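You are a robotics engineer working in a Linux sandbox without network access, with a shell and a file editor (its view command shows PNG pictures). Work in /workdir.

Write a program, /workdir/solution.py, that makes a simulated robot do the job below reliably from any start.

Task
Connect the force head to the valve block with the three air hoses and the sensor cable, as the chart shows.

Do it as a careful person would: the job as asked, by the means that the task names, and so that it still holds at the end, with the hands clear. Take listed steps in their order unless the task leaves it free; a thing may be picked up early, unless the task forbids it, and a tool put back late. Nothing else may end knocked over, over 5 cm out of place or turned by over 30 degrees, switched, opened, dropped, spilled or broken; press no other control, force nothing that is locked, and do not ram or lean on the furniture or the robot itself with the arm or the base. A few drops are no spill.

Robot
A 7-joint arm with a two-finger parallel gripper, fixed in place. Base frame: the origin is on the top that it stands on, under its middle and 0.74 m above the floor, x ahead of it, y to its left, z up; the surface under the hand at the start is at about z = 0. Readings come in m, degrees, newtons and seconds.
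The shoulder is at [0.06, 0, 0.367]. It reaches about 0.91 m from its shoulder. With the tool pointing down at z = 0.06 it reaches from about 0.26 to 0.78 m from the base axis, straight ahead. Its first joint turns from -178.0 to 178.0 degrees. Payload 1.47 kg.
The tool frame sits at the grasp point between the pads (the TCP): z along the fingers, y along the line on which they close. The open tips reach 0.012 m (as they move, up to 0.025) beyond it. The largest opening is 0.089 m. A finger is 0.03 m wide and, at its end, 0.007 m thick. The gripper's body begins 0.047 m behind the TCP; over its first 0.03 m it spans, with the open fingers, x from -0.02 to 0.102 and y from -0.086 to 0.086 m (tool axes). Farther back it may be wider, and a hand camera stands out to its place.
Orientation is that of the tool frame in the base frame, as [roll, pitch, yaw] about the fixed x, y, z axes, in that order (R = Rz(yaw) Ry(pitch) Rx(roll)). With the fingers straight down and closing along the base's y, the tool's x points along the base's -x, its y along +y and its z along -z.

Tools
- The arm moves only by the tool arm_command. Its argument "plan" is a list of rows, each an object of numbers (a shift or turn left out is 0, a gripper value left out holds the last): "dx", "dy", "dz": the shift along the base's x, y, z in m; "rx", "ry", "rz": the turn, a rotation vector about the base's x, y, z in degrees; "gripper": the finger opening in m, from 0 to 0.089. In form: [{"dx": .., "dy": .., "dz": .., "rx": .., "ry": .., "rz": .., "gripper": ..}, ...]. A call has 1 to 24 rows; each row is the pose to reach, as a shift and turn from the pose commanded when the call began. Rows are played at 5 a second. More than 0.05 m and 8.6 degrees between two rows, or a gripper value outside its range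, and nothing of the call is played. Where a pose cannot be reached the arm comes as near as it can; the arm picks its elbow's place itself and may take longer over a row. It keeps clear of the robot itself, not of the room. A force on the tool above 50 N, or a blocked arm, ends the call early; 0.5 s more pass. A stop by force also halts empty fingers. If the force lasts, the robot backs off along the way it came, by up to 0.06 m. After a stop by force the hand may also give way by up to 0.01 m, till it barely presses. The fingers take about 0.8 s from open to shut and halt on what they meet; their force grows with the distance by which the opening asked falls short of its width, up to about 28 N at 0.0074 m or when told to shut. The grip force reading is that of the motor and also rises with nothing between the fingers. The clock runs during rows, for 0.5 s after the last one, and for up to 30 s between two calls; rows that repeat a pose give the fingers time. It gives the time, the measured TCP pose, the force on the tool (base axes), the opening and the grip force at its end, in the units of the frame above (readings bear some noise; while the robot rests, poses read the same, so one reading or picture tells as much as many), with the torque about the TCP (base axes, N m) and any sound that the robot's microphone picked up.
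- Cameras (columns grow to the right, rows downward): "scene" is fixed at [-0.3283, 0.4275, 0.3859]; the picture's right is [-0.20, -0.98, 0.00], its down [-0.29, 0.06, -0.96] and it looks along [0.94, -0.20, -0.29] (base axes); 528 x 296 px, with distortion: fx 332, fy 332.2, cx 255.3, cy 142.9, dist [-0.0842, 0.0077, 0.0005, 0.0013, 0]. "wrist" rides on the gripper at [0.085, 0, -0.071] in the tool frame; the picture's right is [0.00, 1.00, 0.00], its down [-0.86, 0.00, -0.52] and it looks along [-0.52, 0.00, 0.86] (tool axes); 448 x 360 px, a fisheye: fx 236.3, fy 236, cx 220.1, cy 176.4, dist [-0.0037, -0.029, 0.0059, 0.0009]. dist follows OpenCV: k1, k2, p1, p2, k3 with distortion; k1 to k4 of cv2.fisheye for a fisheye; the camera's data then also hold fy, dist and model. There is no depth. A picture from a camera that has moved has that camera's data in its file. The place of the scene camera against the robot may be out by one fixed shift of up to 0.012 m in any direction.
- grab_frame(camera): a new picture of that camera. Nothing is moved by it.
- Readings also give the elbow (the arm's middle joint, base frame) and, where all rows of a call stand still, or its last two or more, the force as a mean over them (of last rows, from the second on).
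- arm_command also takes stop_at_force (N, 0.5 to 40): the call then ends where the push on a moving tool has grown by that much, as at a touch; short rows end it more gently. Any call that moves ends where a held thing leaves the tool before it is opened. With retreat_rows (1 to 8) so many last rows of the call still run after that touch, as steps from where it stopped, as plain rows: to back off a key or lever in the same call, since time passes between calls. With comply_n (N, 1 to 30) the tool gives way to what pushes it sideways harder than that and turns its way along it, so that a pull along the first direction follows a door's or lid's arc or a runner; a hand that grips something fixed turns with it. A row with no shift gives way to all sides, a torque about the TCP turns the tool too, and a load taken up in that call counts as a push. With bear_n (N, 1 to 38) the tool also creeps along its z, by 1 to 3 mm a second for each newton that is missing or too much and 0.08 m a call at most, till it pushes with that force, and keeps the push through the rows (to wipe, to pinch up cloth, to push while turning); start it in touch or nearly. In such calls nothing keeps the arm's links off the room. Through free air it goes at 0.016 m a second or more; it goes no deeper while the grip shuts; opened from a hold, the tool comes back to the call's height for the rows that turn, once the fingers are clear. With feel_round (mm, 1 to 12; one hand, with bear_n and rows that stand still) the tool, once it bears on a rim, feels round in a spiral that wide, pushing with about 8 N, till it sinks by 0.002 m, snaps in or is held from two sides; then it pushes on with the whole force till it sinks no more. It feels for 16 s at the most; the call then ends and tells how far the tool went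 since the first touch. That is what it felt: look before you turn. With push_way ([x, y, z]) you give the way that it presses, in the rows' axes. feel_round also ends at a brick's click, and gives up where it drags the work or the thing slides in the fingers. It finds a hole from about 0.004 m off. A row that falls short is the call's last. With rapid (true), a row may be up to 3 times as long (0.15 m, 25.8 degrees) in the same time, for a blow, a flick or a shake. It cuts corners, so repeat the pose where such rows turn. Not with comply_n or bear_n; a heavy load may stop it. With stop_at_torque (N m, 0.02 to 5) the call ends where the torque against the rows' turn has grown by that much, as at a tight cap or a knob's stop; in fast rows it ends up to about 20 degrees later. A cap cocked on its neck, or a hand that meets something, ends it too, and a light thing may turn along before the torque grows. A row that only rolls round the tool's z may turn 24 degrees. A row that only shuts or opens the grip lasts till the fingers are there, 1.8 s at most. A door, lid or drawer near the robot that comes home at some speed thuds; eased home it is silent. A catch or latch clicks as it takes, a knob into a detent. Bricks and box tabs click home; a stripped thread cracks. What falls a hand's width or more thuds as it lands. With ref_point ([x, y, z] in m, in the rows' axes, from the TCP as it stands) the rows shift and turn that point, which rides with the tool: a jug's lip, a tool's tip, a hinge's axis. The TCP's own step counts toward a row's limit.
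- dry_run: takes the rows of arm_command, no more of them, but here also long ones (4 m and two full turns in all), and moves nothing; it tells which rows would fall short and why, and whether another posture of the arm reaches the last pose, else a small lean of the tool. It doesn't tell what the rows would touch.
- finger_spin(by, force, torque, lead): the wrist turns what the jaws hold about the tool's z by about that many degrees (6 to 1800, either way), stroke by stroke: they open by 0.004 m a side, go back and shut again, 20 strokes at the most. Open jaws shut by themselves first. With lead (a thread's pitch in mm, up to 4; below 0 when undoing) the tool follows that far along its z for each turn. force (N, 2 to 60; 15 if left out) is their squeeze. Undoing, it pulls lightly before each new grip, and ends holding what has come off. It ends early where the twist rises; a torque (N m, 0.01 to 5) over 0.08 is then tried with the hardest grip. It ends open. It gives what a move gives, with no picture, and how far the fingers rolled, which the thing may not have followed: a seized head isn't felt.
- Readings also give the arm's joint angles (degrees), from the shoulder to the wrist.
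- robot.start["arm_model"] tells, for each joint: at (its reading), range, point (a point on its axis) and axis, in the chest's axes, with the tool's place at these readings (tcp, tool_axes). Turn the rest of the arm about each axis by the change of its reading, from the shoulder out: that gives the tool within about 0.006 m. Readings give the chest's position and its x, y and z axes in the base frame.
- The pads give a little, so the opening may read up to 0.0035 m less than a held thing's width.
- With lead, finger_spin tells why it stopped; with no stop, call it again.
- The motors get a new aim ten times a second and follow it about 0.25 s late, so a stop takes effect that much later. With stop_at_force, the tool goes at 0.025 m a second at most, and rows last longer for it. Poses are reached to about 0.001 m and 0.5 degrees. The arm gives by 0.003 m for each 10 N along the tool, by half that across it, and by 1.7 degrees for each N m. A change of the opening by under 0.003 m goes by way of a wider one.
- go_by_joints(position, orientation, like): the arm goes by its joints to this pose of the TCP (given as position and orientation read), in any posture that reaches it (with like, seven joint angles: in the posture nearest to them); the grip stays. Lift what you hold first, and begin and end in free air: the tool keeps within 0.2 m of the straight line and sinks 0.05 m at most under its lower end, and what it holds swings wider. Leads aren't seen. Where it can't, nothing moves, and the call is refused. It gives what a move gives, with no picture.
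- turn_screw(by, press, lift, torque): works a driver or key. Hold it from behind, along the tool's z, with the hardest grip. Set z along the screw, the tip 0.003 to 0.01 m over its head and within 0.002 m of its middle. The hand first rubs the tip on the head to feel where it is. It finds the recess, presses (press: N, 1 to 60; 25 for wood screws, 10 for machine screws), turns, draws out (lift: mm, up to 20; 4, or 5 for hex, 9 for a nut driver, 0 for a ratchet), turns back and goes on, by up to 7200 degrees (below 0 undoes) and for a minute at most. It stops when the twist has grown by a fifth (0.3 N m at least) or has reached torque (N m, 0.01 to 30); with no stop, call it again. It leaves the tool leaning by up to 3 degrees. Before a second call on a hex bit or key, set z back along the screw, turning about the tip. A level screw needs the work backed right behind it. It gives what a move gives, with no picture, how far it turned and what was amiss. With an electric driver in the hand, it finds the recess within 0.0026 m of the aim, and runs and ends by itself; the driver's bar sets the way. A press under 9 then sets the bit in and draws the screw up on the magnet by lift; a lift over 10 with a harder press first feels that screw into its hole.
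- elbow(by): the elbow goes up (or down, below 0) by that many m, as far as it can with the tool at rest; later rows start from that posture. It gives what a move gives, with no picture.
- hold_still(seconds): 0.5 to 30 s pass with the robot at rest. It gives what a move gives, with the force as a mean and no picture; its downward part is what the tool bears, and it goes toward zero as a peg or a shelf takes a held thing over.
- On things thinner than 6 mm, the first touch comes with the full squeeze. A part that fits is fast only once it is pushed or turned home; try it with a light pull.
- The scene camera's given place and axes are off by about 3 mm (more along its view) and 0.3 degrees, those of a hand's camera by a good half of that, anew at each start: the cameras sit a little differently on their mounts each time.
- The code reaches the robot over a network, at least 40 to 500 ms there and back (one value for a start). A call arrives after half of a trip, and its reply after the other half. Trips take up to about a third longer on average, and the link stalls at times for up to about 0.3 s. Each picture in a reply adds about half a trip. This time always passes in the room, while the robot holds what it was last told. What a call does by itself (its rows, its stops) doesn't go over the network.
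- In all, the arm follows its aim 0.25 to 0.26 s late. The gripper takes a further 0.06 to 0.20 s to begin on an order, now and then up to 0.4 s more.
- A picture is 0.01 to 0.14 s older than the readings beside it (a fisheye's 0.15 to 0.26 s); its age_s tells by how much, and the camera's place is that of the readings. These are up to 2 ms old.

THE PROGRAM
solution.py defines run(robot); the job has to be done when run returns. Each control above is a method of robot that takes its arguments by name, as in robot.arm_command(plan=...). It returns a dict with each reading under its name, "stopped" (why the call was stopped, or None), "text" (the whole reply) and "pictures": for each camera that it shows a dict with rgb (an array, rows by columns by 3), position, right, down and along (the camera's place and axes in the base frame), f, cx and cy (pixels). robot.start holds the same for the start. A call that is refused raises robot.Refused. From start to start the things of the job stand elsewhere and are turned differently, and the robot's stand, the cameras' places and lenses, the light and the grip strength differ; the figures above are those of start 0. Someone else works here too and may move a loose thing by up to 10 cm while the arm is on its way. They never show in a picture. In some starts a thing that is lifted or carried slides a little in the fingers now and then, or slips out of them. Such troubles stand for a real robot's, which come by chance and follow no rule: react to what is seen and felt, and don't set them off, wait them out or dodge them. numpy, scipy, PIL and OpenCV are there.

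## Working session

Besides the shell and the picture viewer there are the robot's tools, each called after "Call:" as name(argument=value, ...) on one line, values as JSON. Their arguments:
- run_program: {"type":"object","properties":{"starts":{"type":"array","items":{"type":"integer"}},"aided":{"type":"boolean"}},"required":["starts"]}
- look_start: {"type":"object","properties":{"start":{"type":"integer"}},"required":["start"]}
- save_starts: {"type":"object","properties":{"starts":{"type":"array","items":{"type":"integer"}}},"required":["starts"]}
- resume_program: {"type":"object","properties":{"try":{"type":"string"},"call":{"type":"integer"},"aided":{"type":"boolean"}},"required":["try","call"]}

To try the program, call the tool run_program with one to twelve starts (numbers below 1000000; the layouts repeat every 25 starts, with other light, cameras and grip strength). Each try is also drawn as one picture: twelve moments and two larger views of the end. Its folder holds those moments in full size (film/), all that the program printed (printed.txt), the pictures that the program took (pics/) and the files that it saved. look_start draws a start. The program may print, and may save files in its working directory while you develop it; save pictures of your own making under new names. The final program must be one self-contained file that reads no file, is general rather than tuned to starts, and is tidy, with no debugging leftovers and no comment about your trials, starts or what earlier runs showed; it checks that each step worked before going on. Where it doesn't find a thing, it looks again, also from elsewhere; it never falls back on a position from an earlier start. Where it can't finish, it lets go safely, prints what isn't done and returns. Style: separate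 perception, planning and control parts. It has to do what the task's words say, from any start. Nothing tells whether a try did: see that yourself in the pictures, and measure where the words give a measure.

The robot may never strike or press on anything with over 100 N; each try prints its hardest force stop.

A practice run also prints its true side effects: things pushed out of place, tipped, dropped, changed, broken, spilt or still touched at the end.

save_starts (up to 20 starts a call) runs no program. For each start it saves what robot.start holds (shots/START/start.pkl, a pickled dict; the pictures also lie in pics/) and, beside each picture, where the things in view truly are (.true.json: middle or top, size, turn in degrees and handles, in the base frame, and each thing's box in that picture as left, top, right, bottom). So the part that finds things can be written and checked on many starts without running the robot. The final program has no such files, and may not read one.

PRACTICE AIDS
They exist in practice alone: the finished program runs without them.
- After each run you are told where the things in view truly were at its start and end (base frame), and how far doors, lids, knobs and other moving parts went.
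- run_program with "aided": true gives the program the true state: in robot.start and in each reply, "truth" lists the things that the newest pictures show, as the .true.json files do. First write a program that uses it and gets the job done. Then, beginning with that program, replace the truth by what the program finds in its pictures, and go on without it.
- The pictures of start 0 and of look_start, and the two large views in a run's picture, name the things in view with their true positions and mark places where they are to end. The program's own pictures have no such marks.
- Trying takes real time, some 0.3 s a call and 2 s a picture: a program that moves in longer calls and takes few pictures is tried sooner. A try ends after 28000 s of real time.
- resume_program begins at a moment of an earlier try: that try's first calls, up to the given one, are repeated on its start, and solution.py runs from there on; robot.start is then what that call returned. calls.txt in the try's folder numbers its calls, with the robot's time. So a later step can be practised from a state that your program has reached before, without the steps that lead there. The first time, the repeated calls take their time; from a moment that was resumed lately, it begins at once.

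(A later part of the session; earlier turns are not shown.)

View /workdir/tmp/m.png

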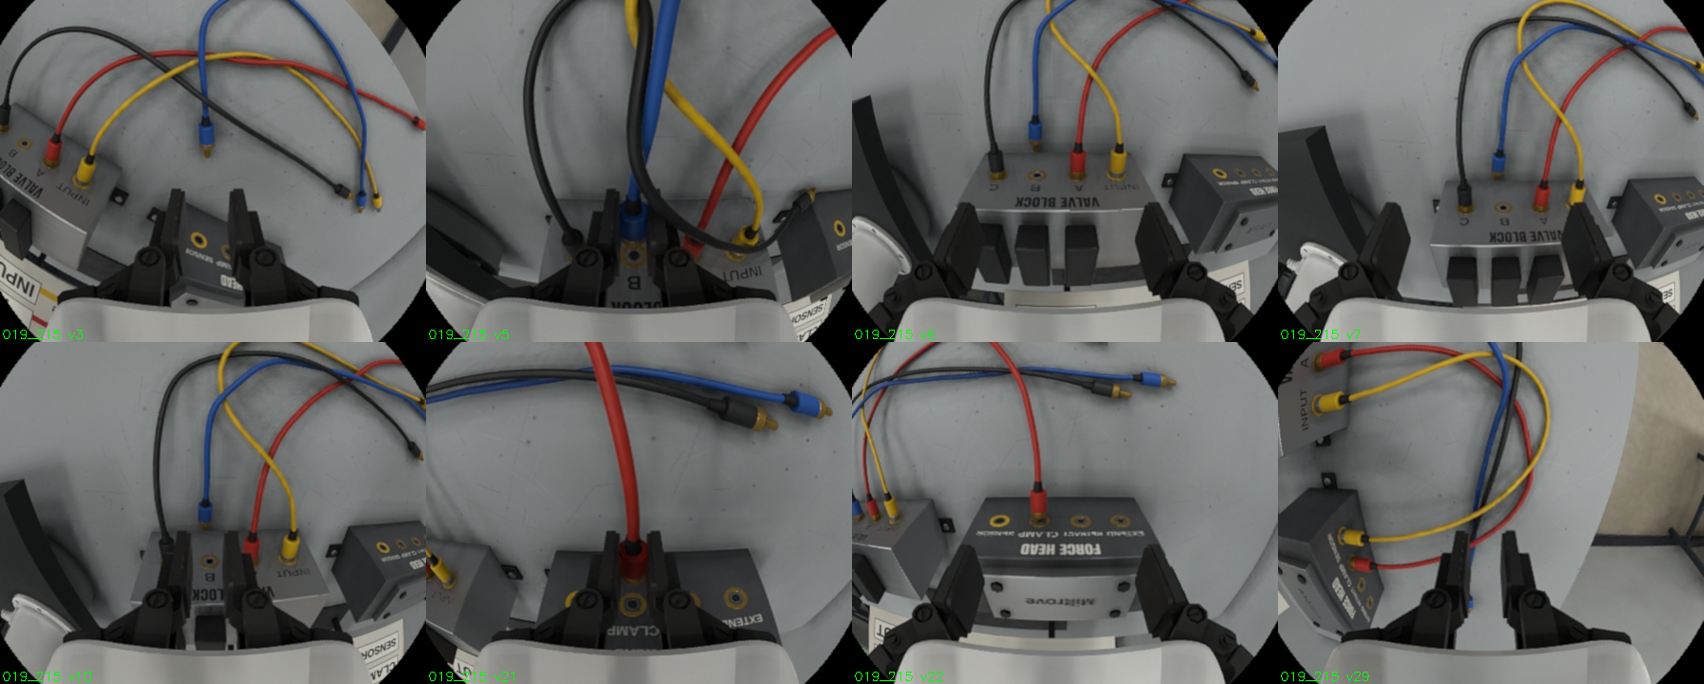

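```bash
cd /workdir && wc -l src/* && cat src/00_head.py src/10_geometry.py src/40_arm.py
```

```text
   44 src/00_head.py
  248 src/10_geometry.py
  100 src/20_view.py
  109 src/21_sockets.py
  113 src/22_chart.py
  273 src/23_leads.py
  395 src/30_planning.py
  128 src/40_arm.py
  311 src/50_job.py
 1721 total
"""Hook a force head up to a valve block with three air hoses and a sensor cable.

The program has four parts: geometry, perception (pictures to places), planning
(places to poses) and control (poses to robot calls).  Lengths are in metres and
angles in degrees.  A "lead" is a hose or the cable, with a plug at each end.
"""
import functools
import itertools
from dataclasses import dataclass, field, replace

import cv2
import numpy as np
from scipy import ndimage, optimize
from scipy.spatial.transform import Rotation

COLOURS = ("yellow", "red", "blue", "black")
UP = np.array([0.0, 0.0, 1.0])

# Sizes of the equipment.
SOCKET_PITCH = 0.042
SOCKET_HEIGHT = 0.055
RING_RADII = (0.0062, 0.0105)
BLOCK_HALF_LENGTH = 0.094
BLOCK_DEPTH = 0.095
BLOCK_HEIGHT = 0.11
TABLE_EDGE = 0.305  # in front of the blocks
HOSE_RADIUS = 0.003
HOSE_LENGTH = 0.47
NOSE_RADIUS, PLUG_RADIUS, BOOT_RADIUS = 0.0035, 0.0075, 0.0046
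PLUG_AREA = 0.00065
# Where each part of a plug ends, measured back from the tip of its nose.
NOSE_END, COLLAR_END, BODY_END, BOOT_END = 0.013, 0.019, 0.042, 0.053
BODY_MIDDLE = (COLLAR_END + BODY_END) / 2

# Sizes of the robot.
SHOULDER = np.array([0.06, 0.0, 0.367])
WRIST_REACH, HAND_LENGTH = 0.715, 0.205
CAMERA_IN_TOOL = np.array([0.085, 0.0, -0.071])
CAMERA_LEAN = 31.1
FINGER_REACH = 0.025
FINGER_HALF_WIDTH = 0.015
FINGER_THICKNESS = 0.007
WIDE_OPEN = 0.089


# ============================================================================
# Geometry
# ============================================================================

def direction(heading):
    """The level unit vector with this heading, or one for each of an array of headings."""
    angle = np.radians(heading)
    return np.stack([np.cos(angle), np.sin(angle), np.zeros_like(angle)], axis=-1)


def heading_of(vector):
    return float(np.degrees(np.arctan2(vector[1], vector[0])))


def wrap(angle, about=0.0):
    """The same angle, within half a turn of `about`."""
    return (angle - about + 180.0) % 360.0 - 180.0 + about


def level(point, z=0.0):
    return np.asarray(point) * [1.0, 1.0, 0.0] + z * UP


def turned(vectors, angles):
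    """Level vectors, turned about the vertical."""
    return vectors[..., :1] * direction(angles) + vectors[..., 1:2] * direction(angles + 90)


def plane_grid(corner, across, down, columns, rows):
    """A rows x columns array of points, one step `across` per column and `down` per row."""
    i, j = np.meshgrid(np.arange(columns), np.arange(rows))
    return corner + i[..., None] * np.asarray(across) + j[..., None] * np.asarray(down)


def filled(corners, count):
    """`count` points on each line between two corners of a solid."""
    first, second = np.triu_indices(len(corners), 1)
    return np.linspace(corners[first], corners[second], count).reshape(-1, 3)


@dataclass
class Pose:
    """A pose of the tool.

    The hand's camera looks toward `heading`.  `tilt` leans the fingers from straight
    down toward the heading and `roll` leans them toward the left of it.  Headings are
    not wrapped, so they also tell which way round the wrist turns.
    """
    position: np.ndarray
    heading: float
    tilt: float = 0.0
    roll: float = 0.0

    @property
    def axes(self):
        turn = Rotation.from_euler("ZXY", [self.heading, self.roll, -self.tilt], degrees=True)
        return turn.as_matrix() @ np.diag([-1.0, 1.0, -1.0])

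    @property
    def fingertips(self):
        return self.position + FINGER_REACH * self.axes[:, 2]

    def at(self, position):
        return Pose(np.asarray(position, float), self.heading, self.tilt, self.roll)

    def shifted(self, shift):
        return self.at(self.position + shift)

    def raised_to(self, z):
        return self.at(level(self.position, z))

    def toward(self, other, share):
        def mix(a, b):
            return a + (b - a) * share
        return Pose(mix(self.position, other.position), mix(self.heading, other.heading),
                    mix(self.tilt, other.tilt), mix(self.roll, other.roll))


@dataclass
class Plug:
    """A plug whose nose points toward `heading`, and upward by `pitch`."""
    colour: str
    tip: np.ndarray
    heading: float
    pitch: float = 0.0
    score: float = 0.0

    @property
    def axis(self):
        pitch = np.radians(self.pitch)
        return np.cos(pitch) * direction(self.heading) + np.sin(pitch) * UP

    def point(self, behind_tip):
        return self.tip - behind_tip * self.axis

    @property
    def middle(self):
        return self.point(BODY_MIDDLE)

    def covers(self, points, margin):
        """Which points of the table lie under the plug, or within `margin` of it."""
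        behind = (self.tip - points) @ direction(self.heading)
        radius = np.where(behind < NOSE_END, NOSE_RADIUS, PLUG_RADIUS)
        return ((np.abs((points - self.tip) @ direction(self.heading + 90)) < radius + margin)
                & (np.abs(behind - BOOT_END / 2) < BOOT_END / 2 + margin))


def hand_parts(opening):
    """The hand as convex clouds of points in the tool's frame: four finger parts, body, camera."""
    def slab(*levels):
        return np.array([(x, y, z) for xs, ys, z in levels for x in xs for y in ys])
    parts = []
    for side in (-1, 1):
        def across(thickness):
            return side * opening / 2, side * (opening / 2 + thickness)
        narrow, wide = (-FINGER_HALF_WIDTH, FINGER_HALF_WIDTH), (-0.024, 0.024)
        parts += [slab((narrow, across(FINGER_THICKNESS), FINGER_REACH), (narrow, across(0.016), 0.0),
                       (narrow, across(0.016), -0.015)),
                  slab((narrow, across(0.016), -0.015), (narrow, across(0.041), -0.028),
                       (wide, across(0.053), -0.04), (wide, across(0.053), -0.065))]
    body, camera = ((-0.03, 0.03), (-0.066, 0.066)), ((0.0, 0.102), (-0.02, 0.02))
    return parts + [slab((*body, -0.06), (*body, -0.14)), slab((*camera, -0.047), (*camera, -0.1))]


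@functools.lru_cache
def hand_points(opening):
    return np.unique(np.vstack([filled(part, 5) for part in hand_parts(opening)]).round(5), axis=0)


@dataclass
class Box:
    """An upright box: a footprint turned by `heading`, from height `low` to `high`.

    The hand keeps `berth` away from it.
    """
    centre: np.ndarray
    heading: float
    half_size: tuple
    low: float
    high: float
    berth: float = 0.005

    def reaching_down(self):
        return replace(self, low=0.0)

    def corners(self):
        along, across = direction(self.heading), direction(self.heading + 90)
        return np.array([level(self.centre, z) + a * self.half_size[0] * along
                         + b * self.half_size[1] * across
                         for z in (self.low, self.high)
                         for a, b in ((-1, -1), (1, -1), (1, 1), (-1, 1))])

    def distance(self, points):
        """Distance of each point from the box; negative inside."""
        offset = points - self.centre
        beyond = np.stack([np.abs(offset @ direction(self.heading)) - self.half_size[0],
                           np.abs(offset @ direction(self.heading + 90)) - self.half_size[1],
                           np.maximum(self.low - points[..., 2], points[..., 2] - self.high)], -1)
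        return np.linalg.norm(np.maximum(beyond, 0), axis=-1) + np.minimum(beyond.max(-1), 0)


ROBOT_PLATE = Box(np.array([-0.01, 0.04, 0.0]), 0.0, (0.146, 0.176), 0.068, 0.10, 0.025)
ROBOT_FOOT = Box(np.array([0.0, 0.04, 0.0]), 0.0, (0.11, 0.11), 0.0, 0.07)


@dataclass
class Block:
    """A block with a row of four sockets; `inward` is the heading of a plug going in."""
    centre: np.ndarray
    inward: float

    @property
    def outward(self):
        return -direction(self.inward)

    @property
    def right(self):
        """To the right, for someone who faces the sockets."""
        return direction(self.inward - 90)

    def socket(self, index):
        return self.centre + (index - 1.5) * SOCKET_PITCH * self.right

    def boxes(self):
        """The body, and the fittings on top of it, which stand back from the face."""
        middle = level(self.centre) - self.outward * BLOCK_DEPTH / 2
        return [Box(middle, self.inward, (BLOCK_DEPTH / 2, BLOCK_HALF_LENGTH), 0.0, BLOCK_HEIGHT),
                Box(middle - self.outward * 0.008, self.inward,
                    (BLOCK_DEPTH / 2 - 0.008, BLOCK_HALF_LENGTH), 0.0, BLOCK_HEIGHT + 0.032)]


@dataclass(eq=False)
class Port:
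    """A socket and the lead it is to take; `side` is -1 on the near block and 1 on the far one."""
    colour: str
    side: int
    mouth: np.ndarray
    inward: float

    def point(self, in_front):
        return self.mouth - in_front * direction(self.inward)

    @property
    def hose_start(self):
        """Where the hose leaves a plug that is home."""
        return self.point(BOOT_END - NOSE_END)

    def __str__(self):
        return f"the {self.colour} lead's plug on the {'near' if self.side < 0 else 'far'} block"


class Bench:
    """The two blocks, their filled ports, and axes that run along them (u) and out from their faces (n)."""

    def __init__(self, blocks, filled=()):
        self.blocks, self.filled = blocks, set(filled)
        self.origin = level(np.mean([block.centre for block in blocks], axis=0))
        self.inward = float(np.mean([block.inward for block in blocks]))
        self.along = direction(self.inward + 90)
        self.outward = -direction(self.inward)

    @property
    def obstacles(self):
        plugs = [Box(port.point(0.02), port.inward, (0.022, 0.009), port.mouth[2] - 0.009, port.mouth[2] + 0.009)
                 for port in self.filled]
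        return [box for block in self.blocks for box in block.boxes()] + plugs + [ROBOT_PLATE, ROBOT_FOOT]

    def anchor(self, port):
        """The other port of this port's lead, if that one is filled."""
        return next((other for other in self.filled if other.colour == port.colour), None)

    def hose_height(self, colour, places):
        """How high a lead would be at these places, as it sinks from its sockets to the table."""
        heights = [np.interp(np.linalg.norm(level(places - port.mouth), axis=-1), (0.07, 0.22), (port.mouth[2], 0))
                   for port in self.filled if port.colour == colour]
        lowest = SOCKET_HEIGHT / 2 if len(heights) == 2 else PLUG_RADIUS
        return np.max([np.full(places.shape[:-1], lowest), *heights], axis=0)

    def point(self, u, n, z=0.0):
        return self.origin + u * self.along + n * self.outward + z * UP

    def u(self, points):
        return (points - self.origin) @ self.along

    def n(self, points):
        return (points - self.origin) @ self.outward



# ============================================================================
# Control
# ============================================================================

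# What the opening reads on a plug and on a hose, and forces in newtons.
PLUG_WIDTHS, HOSE_WIDTHS = (0.012, 0.0172), (0.0015, 0.0075)
FEEL_FORCE, PUSH_FORCE, PULL_FORCE = 12, 29, 7


class Trouble(Exception):
    """A step did not work; the hand has to let go and look again."""


class Arm:
    """Moves the tool between poses and keeps track of the pose last commanded."""

    ROW_SHIFT, ROW_TURN, MOST_ROWS = 0.035, 8.0, 24

    def __init__(self, robot):
        self.robot = robot
        self.reading = robot.start
        self.mount = np.zeros(6)
        self.snaps = 0
        self.pose = Pose(np.zeros(3), 0.0)
        self.pose = self.measured

    @property
    def measured(self):
        axes = Rotation.from_euler("xyz", self.reading["orientation"], degrees=True).as_matrix()
        turn = Rotation.from_matrix(axes @ np.diag([-1.0, 1.0, -1.0]))
        heading, roll, pitch = turn.as_euler("ZXY", degrees=True)
        return Pose(np.array(self.reading["position"], float), wrap(heading, self.pose.heading), -pitch, roll)

    @property
    def force(self):
        return np.array(self.reading.get("mean force", self.reading["wrist_force"]), float)

    @property
    def width(self):
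        return self.reading["width"]

    def _row(self, pose, opening):
        turn = Rotation.from_matrix(pose.axes @ self.pose.axes.T).as_rotvec(degrees=True)
        row = dict(zip(("dx", "dy", "dz", "rx", "ry", "rz"),
                       map(float, np.r_[pose.position - self.pose.position, turn])))
        if opening is not None:
            row["gripper"] = float(opening)
        return row

    def _steps(self, goals, row_shift):
        steps, last = [], self.pose
        for goal in goals:
            turn = np.linalg.norm([goal.heading - last.heading, goal.tilt - last.tilt,
                                   goal.roll - last.roll])
            count = int(np.ceil(max(np.linalg.norm(goal.position - last.position) / row_shift,
                                    turn / self.ROW_TURN, 1)))
            steps += [last.toward(goal, k / count) for k in range(1, count + 1)]
            last = goal
        return steps

    def _play(self, steps, opening=None, **options):
        """One call.  Returns whether it ran to its end."""
        corners = np.array([pose.position for pose in (self.pose, *steps)])
        self.reading = self.robot.arm_command(
            plan=[self._row(step, opening) for step in steps], **options)
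        self.snaps += "snap" in str(self.reading.get("heard"))
        stopped, text = self.reading["stopped"], self.reading["text"]
        self.pose = self.measured if stopped or "commanded pose is now the measured" in text else steps[-1]
        if "commanded pose now lies on the row's line" in text:
            path = np.linspace(corners[:-1], corners[1:], 30).reshape(-1, 3)
            self.pose = self.pose.at(path[np.argmin(np.linalg.norm(path - self.pose.position, axis=1))])
        return not stopped

    def _follow(self, steps, opening=None, **options):
        """As many calls as the steps need, none of which turns by half a turn.  Whether all ran."""
        while steps:
            count = self.MOST_ROWS
            while abs(steps[:count][-1].heading - self.pose.heading) > 170:
                count -= 1
            if not self._play(steps[:count], opening, **options):
                return False
            steps = steps[count:]
        return True

    def move(self, *goals, opening=None, rest=0, row_shift=ROW_SHIFT):
        """Go through free air by way of the goals, then stand still for `rest` rows."""
        if not self._follow(self._steps(goals, row_shift) + [goals[-1]] * rest, opening):
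            raise Trouble("a move was stopped: " + str(self.reading["stopped"]))
        reached = self.measured
        miss = np.linalg.norm(reached.position - self.pose.position)
        if miss > 0.012 or (rest > 1 and (miss > 0.0035 or np.abs(reached.axes - self.pose.axes).max() > 0.02)):
            self.pose = reached
        if miss > 0.012:
            raise Trouble("the arm fell short of a pose")

    def creep(self, *goals, force, row_shift=0.005):
        """Go slowly by way of the goals till the push grows by `force`; True if that ended it."""
        return not self._follow(self._steps(goals, row_shift), stop_at_force=force)

    def grip(self, opening):
        self._play([self.pose] * 3, opening)
        return self.width

    def unfold(self, pose):
        """Go to a pose by the joints, elbow up and with the wrist's range around it."""
        bearing = heading_of(pose.position - SHOULDER)
        posture = [bearing, -10, 0, 115, 0, 70, bearing - pose.heading - 180]
        orientation = Rotation.from_matrix(pose.axes).as_euler("xyz", degrees=True)
        self.reading = self.robot.go_by_joints(position=pose.position.tolist(),
                                               orientation=orientation.tolist(), like=posture)
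        self.pose = pose
        if self.reading["stopped"]:
            self.pose = self.measured

    def centre_elbow(self):
        """Undo the elbow's drift to one side, which would shorten the reach toward the base."""
        if abs(self.reading["joint angles"][2]) > 10:
            self.unfold(self.pose)

    def look(self, *route, opening=None):
        """Go by way of the route, come to rest, and take a picture with the hand's camera."""
        if route:
            self.move(*route, opening=opening, rest=3)
        tool = self.measured
        fingers = [tool.position + part @ tool.axes.T for part in hand_parts(self.width)[:4]]
        return View(self.robot.grab_frame(camera="wrist")["pictures"]["wrist"], self.mount, fingers)
```

```bash
cd /workdir && cat src/50_job.py
```

```text
class Job:
    """Surveys the bench, then connects one plug after another."""

    ATTEMPTS, ROUNDS = 8, 3

    def __init__(self, robot):
        self.robot = robot
        self.arm = Arm(robot)
        self.bench = None
        self.ports = []
        self.proud = set()
        self.taken_from = None

    # ---- Survey ------------------------------------------------------------

    def survey(self):
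        arm = self.arm
        arm.move(arm.pose.raised_to(PARK.position[2]), arm.pose.at(PARK.position), opening=WIDE_OPEN)
        arm.unfold(PARK)
        self.bench = self._measure_blocks()
        self.ports = ports_of(self.bench, self._read_wiring())

    def _measure_blocks(self):
        for pose in SEARCH_POSES:
            views = [self.arm.look(pose)]
            blocks = find_blocks(views[0])
            if blocks:
                views += [self.arm.look(pose) for pose in calibration_poses(Bench(blocks))]
                blocks, mount, rings = calibrate(views, blocks)
                if min(rings) >= 8:
                    self.arm.mount = mount
                    return Bench([Block(level(block.centre, SOCKET_HEIGHT), block.inward) for block in blocks])
        raise Trouble("the two blocks were not found")

    def _read_wiring(self):
        for attempt in range(3):
            labels = [read_labels(self.arm.look(label_pose(block, attempt)), block)
                      for block in self.bench.blocks]
            route = chart_route(self.bench, attempt)
            chart = read_chart(self.arm.look(*route))
            self.arm.move(route[0])
            wiring = match_wiring(chart, labels) if chart and all(labels) else None
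            if wiring:
                return wiring
        raise Trouble("the chart could not be read")

    # ---- One block ---------------------------------------------------------

    def fill_block(self, side):
        """Look at the table, do one step, and so on till this block's ports are filled."""
        records = {port: Record() for port in self.ports if port.side == side}
        fruitless, laid_ready = 0, None
        while ports := [port for port, record in records.items()
                        if port not in self.bench.filled and record.attempts < self.ATTEMPTS]:
            step = next_step(self._find_ends(ports, fruitless), records, laid_ready)
            if not step:
                if (fruitless := fruitless + 1) == 3:
                    return
                continue
            LOG('plan', step.port.colour, step.port.side, step.grasp, step.rest)
            worked = self._try(step.port, self._relay if step.rest else self._connect, step)
            if step.port in self.proud:
                self.inspect([step.port])
            laid_ready = step.port if worked and step.rest else None
            if laid_ready:
                records[step.port].laid.append(step.plug_place)
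            elif step.port not in self.bench.filled:
                records[step.port].failed.append(step.grasp.place)

    def _find_ends(self, ports, attempt):
        """Sightings of these ports' loose ends, from as many views as it takes."""
        sightings = {}
        for count, pose in enumerate(table_poses(self.bench, ports[0].side, attempt)):
            unsure = [port for port in ports if port not in sightings or (count < 2 and not sightings[port].end.plug)]
            if unsure:
                table = TableMap(self._look_from(pose), self.bench)
                for port in unsure:
                    sighting = sight(port, table)
                    if sighting and (sighting.end.plug or port not in sightings):
                        sightings[port] = sighting
        return list(sightings.values())

    def _look_from(self, pose):
        arm = self.arm
        view = arm.look(arm.pose.raised_to(max(arm.pose.position[2], TRAVEL_HEIGHT)), pose, opening=WIDE_OPEN)
        if pose.position[2] > TRAVEL_HEIGHT:
            arm.centre_elbow()
        return view

    def _try(self, port, action, *arguments):
        """Do something for a port and let go afterward.  Returns whether it worked."""
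        try:
            action(*arguments)
            return True
        except (Trouble, self.robot.Refused) as trouble:
            print(f"Trouble with {port}: {trouble}.")
            return False
        finally:
            self.let_go()

    # ---- Taking a lead -----------------------------------------------------

    def _aim_at(self, grasp, port):
        """Look from above a grip till the hand stands right over it.  Returns the grip as seen."""
        for _ in range(3):
            table = TableMap(self.arm.look(grasp.pose.raised_to(0.15), opening=grasp.opening), self.bench)
            before, grasp = grasp, seen_again(grasp, table, port)
            LOG('seen', grasp, grasp and Crowding(table, port.colour).cost(grasp), self.arm.reading['joint angles'])
            if not grasp:
                raise Trouble("it cannot be taken where it was seen")
            if np.linalg.norm(grasp.place - before.place) < 0.006 and abs(grasp.facing - before.facing) < 12:
                break
        return grasp

    def _come_down(self, grasp):
        """Set the open fingers on the table, astride the lead."""
        arm, landing = self.arm, grasp.landing
        arm.move(landing.raised_to(CARRY_HEIGHT), landing.shifted(0.025 * UP))
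        if not arm.creep(landing.shifted(0.005 * UP), force=5):
            arm.creep(landing.shifted(-0.004 * UP), force=3, row_shift=0.0015)
        height = arm.measured.position[2]
        LOG('down', (height - landing.position[2]) * 1000, landing.tilt, arm.force)
        if height > landing.position[2] + (0.004 if grasp.on_plug else 0.0025):
            raise Trouble("the fingers came down on something")
        if not grasp.run_in:
            arm.move(landing.raised_to(height + 0.0007), rest=1)
            return
        for lift in (0.0016, 0.003):
            arm.move(arm.pose.raised_to(height + lift), rest=1)
            if not arm.creep(grasp.pose.raised_to(height + lift), force=8):
                return
        raise Trouble("the fingers caught on something")

    def _close(self, least, most):
        width = self.arm.grip(0.0)
        LOG('grip', self.arm.measured.position, width)
        if not least < width < most:
            raise Trouble("the fingers did not close on it alone")

    def _take_plug(self, colour):
        """Close the fingers on the right part of the plug between them.  Returns it as held."""
        arm = self.arm
        for _ in range(3):
            view, tool = arm.look(arm.pose), arm.measured
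            ahead = direction(tool.heading)
            expected = Plug(colour, level(tool.fingertips, PLUG_RADIUS) + GRIP_STATION * ahead, tool.heading)
            plug = plug_between_fingers(view, expected, on_table=True)
            LOG('astride', (plug.tip - expected.tip) @ ahead * 1000, plug.pitch, plug.score)
            if plug.score < 0.1:
                plug = expected
            slide = (plug.middle - expected.middle) @ ahead
            if abs(slide) > 0.002 and can_take(self.bench, arm.pose.shifted(slide * ahead), PLUG_OPENING, -0.005):
                arm.creep(arm.pose.shifted(slide * ahead), force=8)
            if abs(slide) < 0.007:
                self._close(*PLUG_WIDTHS)
                self.taken_from = arm.pose
                held = Plug(colour, np.zeros(3), tool.heading, plug.pitch)
                return replace(held, tip=expected.middle + slide * ahead + BODY_MIDDLE * held.axis)
        raise Trouble("the plug did not come to lie between the fingers")

    def _relay(self, step):
        """Take a hose, carry it to its resting place and lay it out, plug first."""
        arm = self.arm
        self._come_down(self._aim_at(step.grasp, step.port))
        self._close(*HOSE_WIDTHS)
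        self.taken_from = arm.pose
        if arm.creep(*relay_route(self.bench, arm.pose, step), force=10, row_shift=0.02):
            raise Trouble("the hose caught or slipped")
        self._set_down(step.rest.pose)

    # ---- Plugging in -------------------------------------------------------

    def _connect(self, step):
        """Take a plug, carry it to its port and see how it then sits in the fingers; put it in."""
        arm, port = self.arm, step.port
        self._come_down(self._aim_at(step.grasp, port))
        plug, tool = self._take_plug(port.colour), arm.measured
        ready = pose_at_port(port, tool, plug, 0.022)
        arm.move(*carry_route(self.bench, arm.pose, ready), row_shift=0.025)
        view = arm.look(ready)
        expected = carried(plug, tool, arm.measured)
        plug = plug_between_fingers(view, expected, on_table=False)
        LOG('held', (plug.tip - expected.tip) * 1000, plug.pitch, plug.heading - expected.heading, plug.score, arm.width, arm.reading['joint angles'])
        sticks_out = (plug.tip - arm.measured.fingertips) @ plug.axis - FINGER_HALF_WIDTH
        if arm.width < PLUG_WIDTHS[0] or plug.score < 0.1 or sticks_out < NOSE_END - 0.002:
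            raise Trouble("the plug has slipped in the fingers")
        if not self._insert(plug, port):
            self.proud.add(port)
        self.bench.filled.add(port)
        self.taken_from = None

    def _insert(self, plug, port):
        """Feel for the socket with the held plug and push it in.  Returns whether it latched."""
        arm, inward, tool, snaps = self.arm, direction(port.inward), self.arm.measured, self.arm.snaps

        def depth():
            return (carried(plug, tool, arm.measured).tip - port.mouth) @ inward
        for offset in search_offsets(port):
            arm.move(pose_at_port(port, tool, plug, 0.007).shifted(offset), rest=1, row_shift=0.008)
            self._push(inward, FEEL_FORCE)
            LOG('felt', depth() * 1000, (carried(plug, tool, arm.measured).tip - port.mouth) * 1000)
            if depth() > 0.003:
                self._push(inward, PUSH_FORCE)
                LOG('pushed', depth(), arm.snaps > snaps, (carried(plug, tool, arm.measured).tip - port.mouth) * 1000, arm.pose.tilt)
            if arm.snaps > snaps:
                if arm.creep(arm.pose.shifted(-0.018 * inward), force=PULL_FORCE, row_shift=0.001):
                    return True
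                snaps = arm.snaps
            elif depth() > 0.007:
                return False
        raise Trouble("the plug did not go into its socket")

    def _push(self, way, force):
        """Push till the force is reached, and ease off."""
        if not self.arm.creep(self.arm.pose.shifted(0.055 * way), force=force, row_shift=0.0023):
            self.arm.move(self.arm.measured)

    def _reseat(self, port, proud):
        """Take hold of a plug that stands proud of its socket, and push it home."""
        arm, pose = self.arm, pose_round_plug(port, proud)
        arm.move(pose.raised_to(TRAVEL_HEIGHT), pose.raised_to(CARRY_HEIGHT), opening=PLUG_OPENING, rest=2)
        if arm.creep(pose, force=6):
            raise Trouble("the fingers came down on something")
        if arm.grip(0.0) < PLUG_WIDTHS[0]:
            self.bench.filled.discard(port)
            raise Trouble("the plug is not in its socket")
        self._push(direction(port.inward), PUSH_FORCE + 3)
        LOG('note', 'reseat', proud, arm.reading.get('heard'))

    # ---- Letting go --------------------------------------------------------

    def _set_down(self, pose):
        self.arm.creep(pose.shifted(0.004 * UP), force=4)
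        self.taken_from = None

    def let_go(self):
        """Put back what the hand still holds, open it and lift it clear."""
        arm, origin = self.arm, self.taken_from
        if origin and arm.width > 0.001:
            clear = out_front(self.bench, arm.pose)
            if not arm.creep(clear, *carry_route(self.bench, clear, origin), origin.raised_to(CARRY_HEIGHT),
                             force=10, row_shift=0.02):
                self._set_down(origin)
        self.taken_from = None
        if arm.pose.position[2] < 0.14:
            arm.grip(min(max(arm.width, PLUG_OPENING), WIDE_OPEN))
            try:
                arm.move(arm.pose.raised_to(0.16), row_shift=0.02)
            except Trouble:
                arm.creep(arm.pose.raised_to(0.16).shifted(0.03 * self.bench.outward), force=15)

    # ---- The whole job -----------------------------------------------------

    def _stand_offs(self, ports):
        """How far these ports' plugs stand proud; those that no view shows there are left out."""
        found = {}
        for side, block in zip((-1, 1), self.bench.blocks):
            for pose in inspection_poses(block):
                if unseen := [port for port in ports if port.side == side and port not in found]:
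                    view = self._look_from(pose)
                    found.update({port: proud for port in unseen if (proud := stand_off(view, port)) is not None})
        return found

    def inspect(self, ports):
        """Look at these ports: push home the plugs that stand proud, and forget those that are gone."""
        for pushes_left in (2, 1, 0):
            found = self._stand_offs(ports)
            self.bench.filled -= set(ports) - set(found)
            self.proud -= set(ports)
            ports = [port for port in found if found[port] > 0.0028]
            for port in ports if pushes_left else []:
                self._try(port, self._reseat, port, found[port])
            ports = [port for port in ports if port in self.bench.filled]
            self.proud |= set(ports)

    def undone(self):
        return [port for port in self.ports if port not in self.bench.filled or port in self.proud]

    def connect_all(self):
        """All near ends go in first, so that no lead can be pushed off the table afterward."""
        stages = (lambda: self.fill_block(-1), lambda: self.fill_block(1), lambda: self.inspect(list(self.bench.filled)))
        overview = table_poses(self.bench, 0)[1]
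        for _ in range(self.ROUNDS):
            for stage in stages:
                try:
                    stage()
                except (Trouble, self.robot.Refused) as trouble:
                    print(f"Trouble on the way: {trouble}.")
                    self.let_go()
                    self.arm.unfold(overview)
            if not self.undone():
                break
        self.arm.move(self.arm.pose.raised_to(TRAVEL_HEIGHT), overview)


def run(robot):
    job = Job(robot)
    try:
        job.survey()
        job.connect_all()
    except (Trouble, robot.Refused) as trouble:
        print("Stopped:", trouble)
        job.let_go()
    if not job.ports:
        print("Not done: no lead is connected.")
    elif job.undone():
        print("Not done:", "; ".join(map(str, job.undone())))
    else:
        print("Done: all four leads are connected as the chart shows.")
```

```bash
cd /workdir && cat src/30_planning.py
```

```text
# ============================================================================
# Planning
# ============================================================================

PARK = Pose(np.array([0.38, 0.28, 0.42]), -75.0)
SEARCH_POSES = [Pose(np.array([0.42, 0.30, 0.25]), -75.0, 20.0),
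                Pose(np.array([0.38, 0.28, 0.28]), -45.0, 20.0),
                Pose(np.array([0.48, 0.28, 0.28]), -105.0, 15.0)]
GRIP_STATION = 0.035
RUN_INS = (0.0, -0.008, 0.01, 0.02, 0.03, 0.04, 0.05, 0.06)
LEANS = (0.0, 7.0, 14.0, 20.0)
CARRY_HEIGHT, TRAVEL_HEIGHT = 0.11, 0.18
PLUG_OPENING, HOSE_OPENING = 0.024, 0.018
SAFE_OUT = TABLE_EDGE - 0.095


def aim(target, heading, tilt, distance, above=0.0):
    """The pose whose camera sees `target` at this distance, `above` degrees off its axis."""
    pose = Pose(np.zeros(3), heading, tilt)
    lean = np.radians(tilt + CAMERA_LEAN - above)
    sight = np.sin(lean) * direction(heading) - np.cos(lean) * UP
    return pose.at(target - distance * sight - pose.axes @ CAMERA_IN_TOOL)


def label_pose(block, attempt):
    return aim(block.centre, block.inward + (0, -8, 8)[attempt], 36, 0.19 - 0.01 * attempt, 8)


def calibration_poses(bench):
    near, far = bench.blocks
    return [aim(near.centre, near.inward - 42, 12, 0.25), label_pose(near, 0), label_pose(far, 0),
            aim(far.centre, far.inward + 42, 12, 0.25), Pose(bench.point(0, 0.08, 0.17), bench.inward)]


def chart_route(bench, attempt):
    """Poses that rise in front of the chart and then look down on it."""
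    return [Pose(bench.point(0, 0.05, 0.42), bench.inward, 15),
            Pose(bench.point((0, -0.02, 0.02)[attempt], -0.08, 0.50 - 0.01 * attempt), bench.inward, 30)]


def table_poses(bench, side, attempt=0):
    """Poses for looking at the table: this side of it, all of it, and the other side."""
    aside = (0.0, 0.04, -0.04)[attempt % 3]
    return [Pose(bench.point(u + aside * side, n + abs(aside), z), bench.inward)
            for u, n, z in ((0.16 * side, 0.17, 0.22), (0, 0.15, 0.30), (-0.16 * side, 0.17, 0.22))]


def inspection_poses(block):
    return [Pose(level(block.centre + out * block.outward + aside * block.right, 0.17), block.inward)
            for out, aside in ((0.04, 0.0), (0.08, 0.04), (0.08, -0.04))]


def ports_of(bench, wiring):
    return [Port(colour, side, block.socket(wiring[colour][k]), block.inward)
            for k, (side, block) in enumerate(zip((-1, 1), bench.blocks)) for colour in COLOURS]


def stretch(pose):
    """How far out from the shoulder's axis this pose takes the wrist."""
    return np.linalg.norm(level(pose.position - HAND_LENGTH * pose.axes[:, 2] - SHOULDER))


def can_take(bench, pose, opening, margin=0.0):
    """Whether the hand can come straight down to this pose, with `margin` to spare around it."""
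    wrist_turn = heading_of(pose.position - SHOULDER) - pose.heading
    if not (0.2 + margin < stretch(pose) < WRIST_REACH and 5 + 600 * margin < wrist_turn < 350 - 600 * margin):
        return False
    points = hand_points(opening) @ pose.axes.T + pose.position
    return all(box.distance(level(pose.position, box.low)) > 0.2
               or box.reaching_down().distance(points).min() > box.berth + margin for box in bench.obstacles)


@dataclass
class Grasp:
    """A grip at a place on the table, `station` behind the tip of a lead that runs along `facing`.

    The fingers land `run_in` nearer the tip and slide back along the table, which sweeps
    off any other lead that crosses there.
    """
    place: np.ndarray
    heading: float
    facing: float
    station: float
    run_in: float = 0.0

    @property
    def on_plug(self):
        return self.station < BOOT_END

    @property
    def opening(self):
        return PLUG_OPENING if self.on_plug else HOSE_OPENING

    def pose(self):
        """The fingertips stand on the table.  For a plug that lies far out, the hand leans."""
        for tilt in LEANS if self.on_plug else LEANS[:1]:
            pose = Pose(np.zeros(3), self.heading, tilt)
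            pose = pose.at(level(self.place, FINGER_HALF_WIDTH * np.sin(np.radians(tilt))) - pose.fingertips)
            if stretch(pose.shifted(max(self.run_in, 0) * direction(self.facing))) < WRIST_REACH - 0.01:
                break
        return pose

    @property
    def landing(self):
        return self.pose.shifted(self.run_in * direction(self.facing))

    def has_room(self, bench, margin=0.0):
        return bench.n(self.place) < TABLE_EDGE - 0.015 - margin and all(
            can_take(bench, pose, self.opening, margin) for pose in (self.pose, self.landing)[:1 + bool(self.run_in)])

    @property
    def effort(self):
        if self.on_plug:
            return self.pose.tilt / 100 + (0.15 + 6 * abs(self.run_in) if self.run_in else 0.0)
        twist = self.heading - self.facing
        return 1.0 + 6 * self.station + abs(twist) / 1800 + abs(wrap(2 * twist)) / 80


class Crowding:
    """Tells how much the other leads are in the way of grips on one lead."""

    def __init__(self, table, colour):
        self.table, self.low, self.high = table, table.clutter(colour), table.clutter(colour, above=0.02)

    def _share(self, image, pose, nearest, farthest):
        offsets = np.array([(x, side * y, 0) for x in np.linspace(-0.018, 0.018, 15)
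                            for y in np.arange(nearest, farthest + 0.001, 0.0015) for side in (-1, 1)])
        return self.table.read(image, level(pose.fingertips + turned(offsets, pose.heading), HOSE_RADIUS)).mean()

    def cost(self, grasp):
        """No lead may be under the fingertips, and no raised one between them or close beside them."""
        inner, outer = (PLUG_RADIUS if grasp.on_plug else HOSE_RADIUS) + 0.003, grasp.opening / 2 + FINGER_THICKNESS
        return (grasp.effort + 30 * self._share(self.low, grasp.landing, inner, outer)
                + 15 * self._share(self.high, grasp.landing, 0.0, outer)
                + 3 * self._share(self.high, grasp.landing, outer, outer + 0.015))


@dataclass
class Record:
    """What has been tried for one port: where grips failed, and where its plug was laid."""
    failed: list = field(default_factory=list)
    laid: list = field(default_factory=list)

    @property
    def attempts(self):
        return len(self.failed) + len(self.laid)


@dataclass
class Sighting:
    """The loose end that belongs in a port, and the map in which it was found."""
    port: Port
    end: End
    table: TableMap


@dataclass
class Step:
    """One thing to do for a port: a grip, and where to lay the lead if it is a grip on its hose.

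    `hardship` tells how much harder the other leads make it.
    """
    sighting: Sighting
    grasp: Grasp
    rest: Grasp = None
    plug_place: np.ndarray = None
    hardship: float = 0.0

    @property
    def port(self):
        return self.sighting.port


def natural_heading(port, heading):
    """The heading of a loose end, counted so that turning it to its port leaves no loop."""
    return wrap(heading, port.inward + 90 * port.side)


def sight(port, table):
    """The sighting of this port's loose end; None if the map does not show its lead."""
    ends = list(table.ends[port.colour])
    if anchor := table.bench.anchor(port):
        end = ends[0] if ends else table.end_from(anchor)
    else:
        if len(ends) == 1:
            ends.append(End(None, ends[0].hose[::-1]))
        elif not ends and (hose := table.find_hose(port.colour)) is not None:
            ends = [End(None, hose), End(None, hose[::-1])]
        end = max(ends, key=lambda end: port.side * table.bench.u(end.hose[0]), default=None)
    return end and Sighting(port, end, table)


def plug_grasps(plug, port):
    heading = natural_heading(port, plug.heading)
    return [Grasp(level(plug.point(GRIP_STATION)), heading, heading, GRIP_STATION, run_in) for run_in in RUN_INS]


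def hose_grasps(end, port, farthest):
    """Grips all along a hose, with the hand either way round, and square or a little askew."""
    for k in range(3, len(end.hose) - 2):
        facing = natural_heading(port, heading_of(end.hose[k - 2] - end.hose[k + 2]))
        if (station := end.station + k * TableMap.STEP) < farthest:
            for flip, skew in itertools.product((0, -180, 180), (0, -11, 11)):
                yield Grasp(level(end.hose[k]), facing + flip + skew, facing, station)


def seen_again(grasp, table, port):
    """The same grip as a closer view shows it; None if the lead has gone or there is no room."""
    grasps = []
    if grasp.on_plug:
        grasps = [seen for end in table.ends[port.colour] for seen in plug_grasps(end.plug, port)]
    elif found := table.hose_near(port.colour, grasp.place, grasp.heading):
        point, heading = found
        facing = grasp.facing + wrap(2 * (heading - grasp.facing)) / 2
        grasps = [Grasp(level(point + shift * direction(facing)), heading + skew, facing, grasp.station + abs(shift))
                  for skew in (0, -6, 6, -12, 12) for shift in (0, -0.005, 0.005)]
    return min((seen for seen in grasps if np.linalg.norm(seen.place - grasp.place) < 0.05
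                and abs(seen.facing - grasp.facing) < 40 and seen.has_room(table.bench, -0.003)),
               key=Crowding(table, port.colour).cost, default=None)


def free_layings(grasp, sighting, bend):
    """Ways to lay a lead with two loose ends: the grip's places, the plug's places, the turns, the costs.

    The hoses are stiff: the whole lead follows the hand, and pushes on the others.  So it is
    turned little, and must not be sent toward the table's edge.
    """
    port, bench = sighting.port, sighting.table.bench
    most = max(30, 120 * min(0.1 / grasp.station, 1) ** 2) // 15 * 15
    u, n, turns = (values.ravel() for values in np.meshgrid(
        np.arange(-0.345, 0.346, 0.015), np.arange(0.07, 0.251, 0.015), np.arange(-most, most + 1, 15)))
    plugs = bench.point(u[:, None], n[:, None])
    places = plugs - (grasp.station - BODY_MIDDLE) * direction(grasp.facing + bend + turns)
    course = sighting.end.course[::-6]
    outermost = bench.n(places[:, None] + turned(course - grasp.place, 0.8 * turns[:, None])).max(1)
    slants = port.side * (grasp.facing + bend + turns - port.inward)
    costs = (np.abs(turns) / 200 + np.abs(slants - 75) / 400 + 3 * np.maximum((places - grasp.place) @ bench.outward, 0)
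             + 30 * np.maximum(outermost - max(bench.n(course).max(), SAFE_OUT), 0))
    return places, plugs, turns, np.where((slants > 15) & (slants < 120), costs, np.inf)


def anchored_layings(grasp, port, anchor):
    """The same for a lead with one end in its port, which only stays in an easy arc from there."""
    bends, shapes = (values.ravel() for values in np.meshgrid(np.arange(66, 151, 3), np.geomspace(1.3, 6, 12)))
    shares = 1 - np.linspace(1, 0, 30) ** shapes[:, None]
    headings = port.inward + port.side * (180 - bends[:, None] * shares)
    places = level(anchor.hose_start) + direction(headings).mean(1) * (HOSE_LENGTH + BOOT_END - grasp.station - 0.01)
    plugs = places + (grasp.station - BODY_MIDDLE) * direction(headings[:, -1])
    span = plugs - level(anchor.hose_start)
    costs = (6 * np.maximum(0.42 - np.linalg.norm(span, axis=1), 0)
             + 6 * np.maximum(-span @ direction(anchor.inward) - 0.11, 0))
    return places, plugs, headings[:, -1] - grasp.facing, costs


def relaying(grasp, sighting, record, ready):
    """The step that lays a lead, held by its hose, in the open; or None.

    With `ready`, the hand must then be able to take its plug.
    """
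    port, table, bench = sighting.port, sighting.table, sighting.table.bench
    if anchor := bench.anchor(port):
        places, plugs, turns, costs = anchored_layings(grasp, port, anchor)
        plug_heading, margin = grasp.facing, 0.02
    else:
        bend = np.clip(wrap(heading_of(sighting.end.middle - grasp.place) - grasp.facing), -10, 10)
        places, plugs, turns, costs = free_layings(grasp, sighting, bend)
        plug_heading = grasp.facing + 1.5 * bend
        margin = min(0.015 + 0.15 * max(grasp.station - 0.1, 0) + 0.008 * len(record.laid), 0.04)
    clutter = table.clutter(port.colour, blur=0.014)
    costs = (costs + 12 * table.read(clutter, plugs) + 4 * table.read(clutter, places)
             + 4 * np.linalg.norm(places - grasp.place, axis=1)
             + 10 * np.maximum(np.linalg.norm(level(plugs - SHOULDER), axis=1) - WRIST_REACH, 0)
             + sum(np.linalg.norm(plugs - spot, axis=1) < 0.03 for spot in record.failed + record.laid))
    in_the_open = (np.minimum(bench.n(places), bench.n(plugs)) > 0.06) & (bench.n(plugs) < TABLE_EDGE - 0.035)
    for k in sorted(np.flatnonzero(in_the_open & np.isfinite(costs)), key=costs.__getitem__):
        rest = Grasp(places[k], grasp.heading + turns[k], grasp.facing + turns[k], grasp.station)
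        on_plug = Grasp(plugs[k], plug_heading + turns[k], plug_heading + turns[k], GRIP_STATION)
        if (on_plug.has_room(bench, margin) if ready else bench.n(plugs[k]) > 0.15) and rest.has_room(bench):
            return Step(sighting, grasp, rest, plugs[k])
    return None


def step_for(sighting, record):
    """The easiest step for a loose end; None if there is none."""
    port, end, table = sighting.port, sighting.end, sighting.table
    crowding, anchor = Crowding(table, port.colour), table.bench.anchor(port)

    def cost(grasp):
        return crowding.cost(grasp) + 2 * sum(np.linalg.norm(grasp.place - spot) < 0.02 for spot in record.failed)
    grasps = [*(plug_grasps(end.plug, port) if end.plug else []), *hose_grasps(end, port, 0.3 if anchor else 0.38)]
    if anchor and len(end.hose) < 30 and (from_anchor := table.end_from(anchor)):
        grasps += hose_grasps(from_anchor, port, 0.3)
    grasps = [grasp for grasp in grasps if grasp.has_room(table.bench)]
    for ready, grasp in itertools.product((True, False), sorted(grasps, key=cost)[:12]):
        if step := Step(sighting, grasp) if grasp.on_plug else relaying(grasp, sighting, record, ready):
            return replace(step, hardship=cost(grasp) - min(other.effort for other in grasps))
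    return None


def hindrance(step, other):
    """How much it would hinder the other step if this one came first."""
    port, table, bench = step.port, step.sighting.table, step.sighting.table.bench
    u = bench.u(port.mouth)
    corners = [bench.point(u - port.side * inward, n) for inward, n in ((0, 0.02), (0, 0.12), (0.04, 0.19), (0.13, 0.23))]
    arch = np.vstack([np.linspace(first, second, 10) for first, second in zip(corners, corners[1:])])

    def under_arch(points, part=slice(None)):
        return np.linalg.norm(level(np.array(points)[:, None] - arch[part]), axis=-1).min() < 0.03
    buried = (under_arch([other.sighting.end.middle, other.grasp.place])
              or (other.rest is not None and under_arch(other.sighting.end.course, slice(11)))
              or not other.grasp.has_room(Bench(bench.blocks, bench.filled | {port})))
    crossed = under_arch(other.sighting.end.course) and abs(bench.u(other.port.mouth)) < abs(u)
    lifted = sum(table.lies_on(other.port.colour, port.colour, step.sighting.end.hose[:count]) for count in (18, 32))
    return max(buried * (1.5 if other.rest else 1.0), 0.45 * crossed) * (0.3 if step.rest else 1.0) + 0.6 * lifted


def next_step(sightings, records, last_port):
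    """The step to do next on one block; None if there is none.

    The block is filled from the inside outward, unless that would bury or lift another end,
    another lead is in the way, a lead lies near the table's edge or has just been laid ready.
    """
    steps = [step for sighting in sightings if (step := step_for(sighting, records[sighting.port]))]

    def cost(step):
        bench, record = step.sighting.table.bench, records[step.port]
        outermost = bench.n(step.sighting.end.middle if bench.anchor(step.port) else step.sighting.end.course).max()
        return (abs(bench.u(step.port.mouth)) + min(step.hardship, 1.5) + 0.3 * len(record.failed)
                + sum(hindrance(step, other) for other in steps if other is not step)
                - 12 * np.clip(outermost - SAFE_OUT - 0.03, 0, 0.06) - 0.5 * (step.port is last_port))
    for step in steps: LOG('   option', step.port.colour, cost(step), step.hardship, [hindrance(step, o) for o in steps if o is not step], step.sighting.end.plug, step.grasp, step.rest)
    return min(steps, key=cost, default=None)


def out_front(bench, pose):
    return pose.shifted(max(0.055 - bench.n(pose.position), 0) * bench.outward)


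def carry_route(bench, start, goal):
    """Poses that lift a lead and carry it, clear of the blocks, to above the goal."""
    start, goal = start.raised_to(CARRY_HEIGHT), goal.raised_to(CARRY_HEIGHT)
    return [start, out_front(bench, start), out_front(bench, goal)]


def relay_route(bench, start, step):
    """Poses that draw a held hose up and back, out from under the other leads, and lay it on top of them."""
    station, rest, anchor = step.grasp.station, step.rest, bench.anchor(step.port)
    height = np.clip(0.03 + station, CARRY_HEIGHT, 0.3)
    top = start.shifted(-0.5 * station * direction(step.grasp.facing)).raised_to(height)
    beyond = rest.pose.shifted((0.01 + 0.15 * station) * direction(rest.facing)).raised_to(height)
    corners = [start.raised_to(CARRY_HEIGHT), out_front(bench, top), out_front(bench, beyond),
               rest.pose.raised_to(CARRY_HEIGHT * 0.7)]
    route = [first.toward(second, share) for first, second in zip(corners, corners[1:]) for share in (0.25, 0.5, 0.75, 1)]
    if anchor:
        route = [on_leash(pose, anchor.hose_start, 0.93 * (HOSE_LENGTH + BOOT_END - station - 0.01)) for pose in route]
    return [corners[0], *route, rest.pose.shifted(0.02 * UP)]


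def on_leash(pose, post, length):
    """The pose, drawn in so that its fingertips are within this length of the post."""
    offset = pose.fingertips - post
    rise = min(offset[2], 0.8 * length)
    share = min(np.sqrt(length ** 2 - rise ** 2) / np.linalg.norm(level(offset)), 1)
    return pose.shifted(level(share * offset, rise) - offset)


def pose_at_port(port, tool, plug, gap):
    """The pose that holds the plug, as `tool` now does, `gap` in front of its socket."""
    tip_in_tool = (plug.tip - tool.position) @ tool.axes
    pose = Pose(np.zeros(3), tool.heading + wrap(port.inward - plug.heading, port.inward - tool.heading),
                float(np.clip(tool.tilt - plug.pitch, -6, 24)))
    return pose.at(port.point(gap) - pose.axes @ tip_in_tool)


def search_offsets(port):
    """Shifts across a socket at which to try a plug, the likeliest first; its height is the least sure."""
    shifts = [(0.0022 * i, 0.00125 * j) for i in (-1, 0, 1) for j in range(-6, 7) if (i + j) % 2 == 0]
    return [aside * direction(port.inward + 90) + up * UP
            for aside, up in sorted(shifts, key=lambda shift: np.hypot(1.5 * shift[0], shift[1]))]


def pose_round_plug(port, proud):
    """The pose whose fingers stand on either side of a plug that is this far proud of its socket."""
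    return Pose(port.point(GRIP_STATION - NOSE_END + proud) + (FINGER_REACH - PLUG_RADIUS) * UP, port.inward)


def carried(plug, tool, new_tool):
    """The held plug after the tool has gone from one pose to another."""
    turn = new_tool.axes @ tool.axes.T
    axis = turn @ plug.axis
    return Plug(plug.colour, new_tool.position + turn @ (plug.tip - tool.position),
                heading_of(axis), float(np.degrees(np.arcsin(axis[2]))))
```

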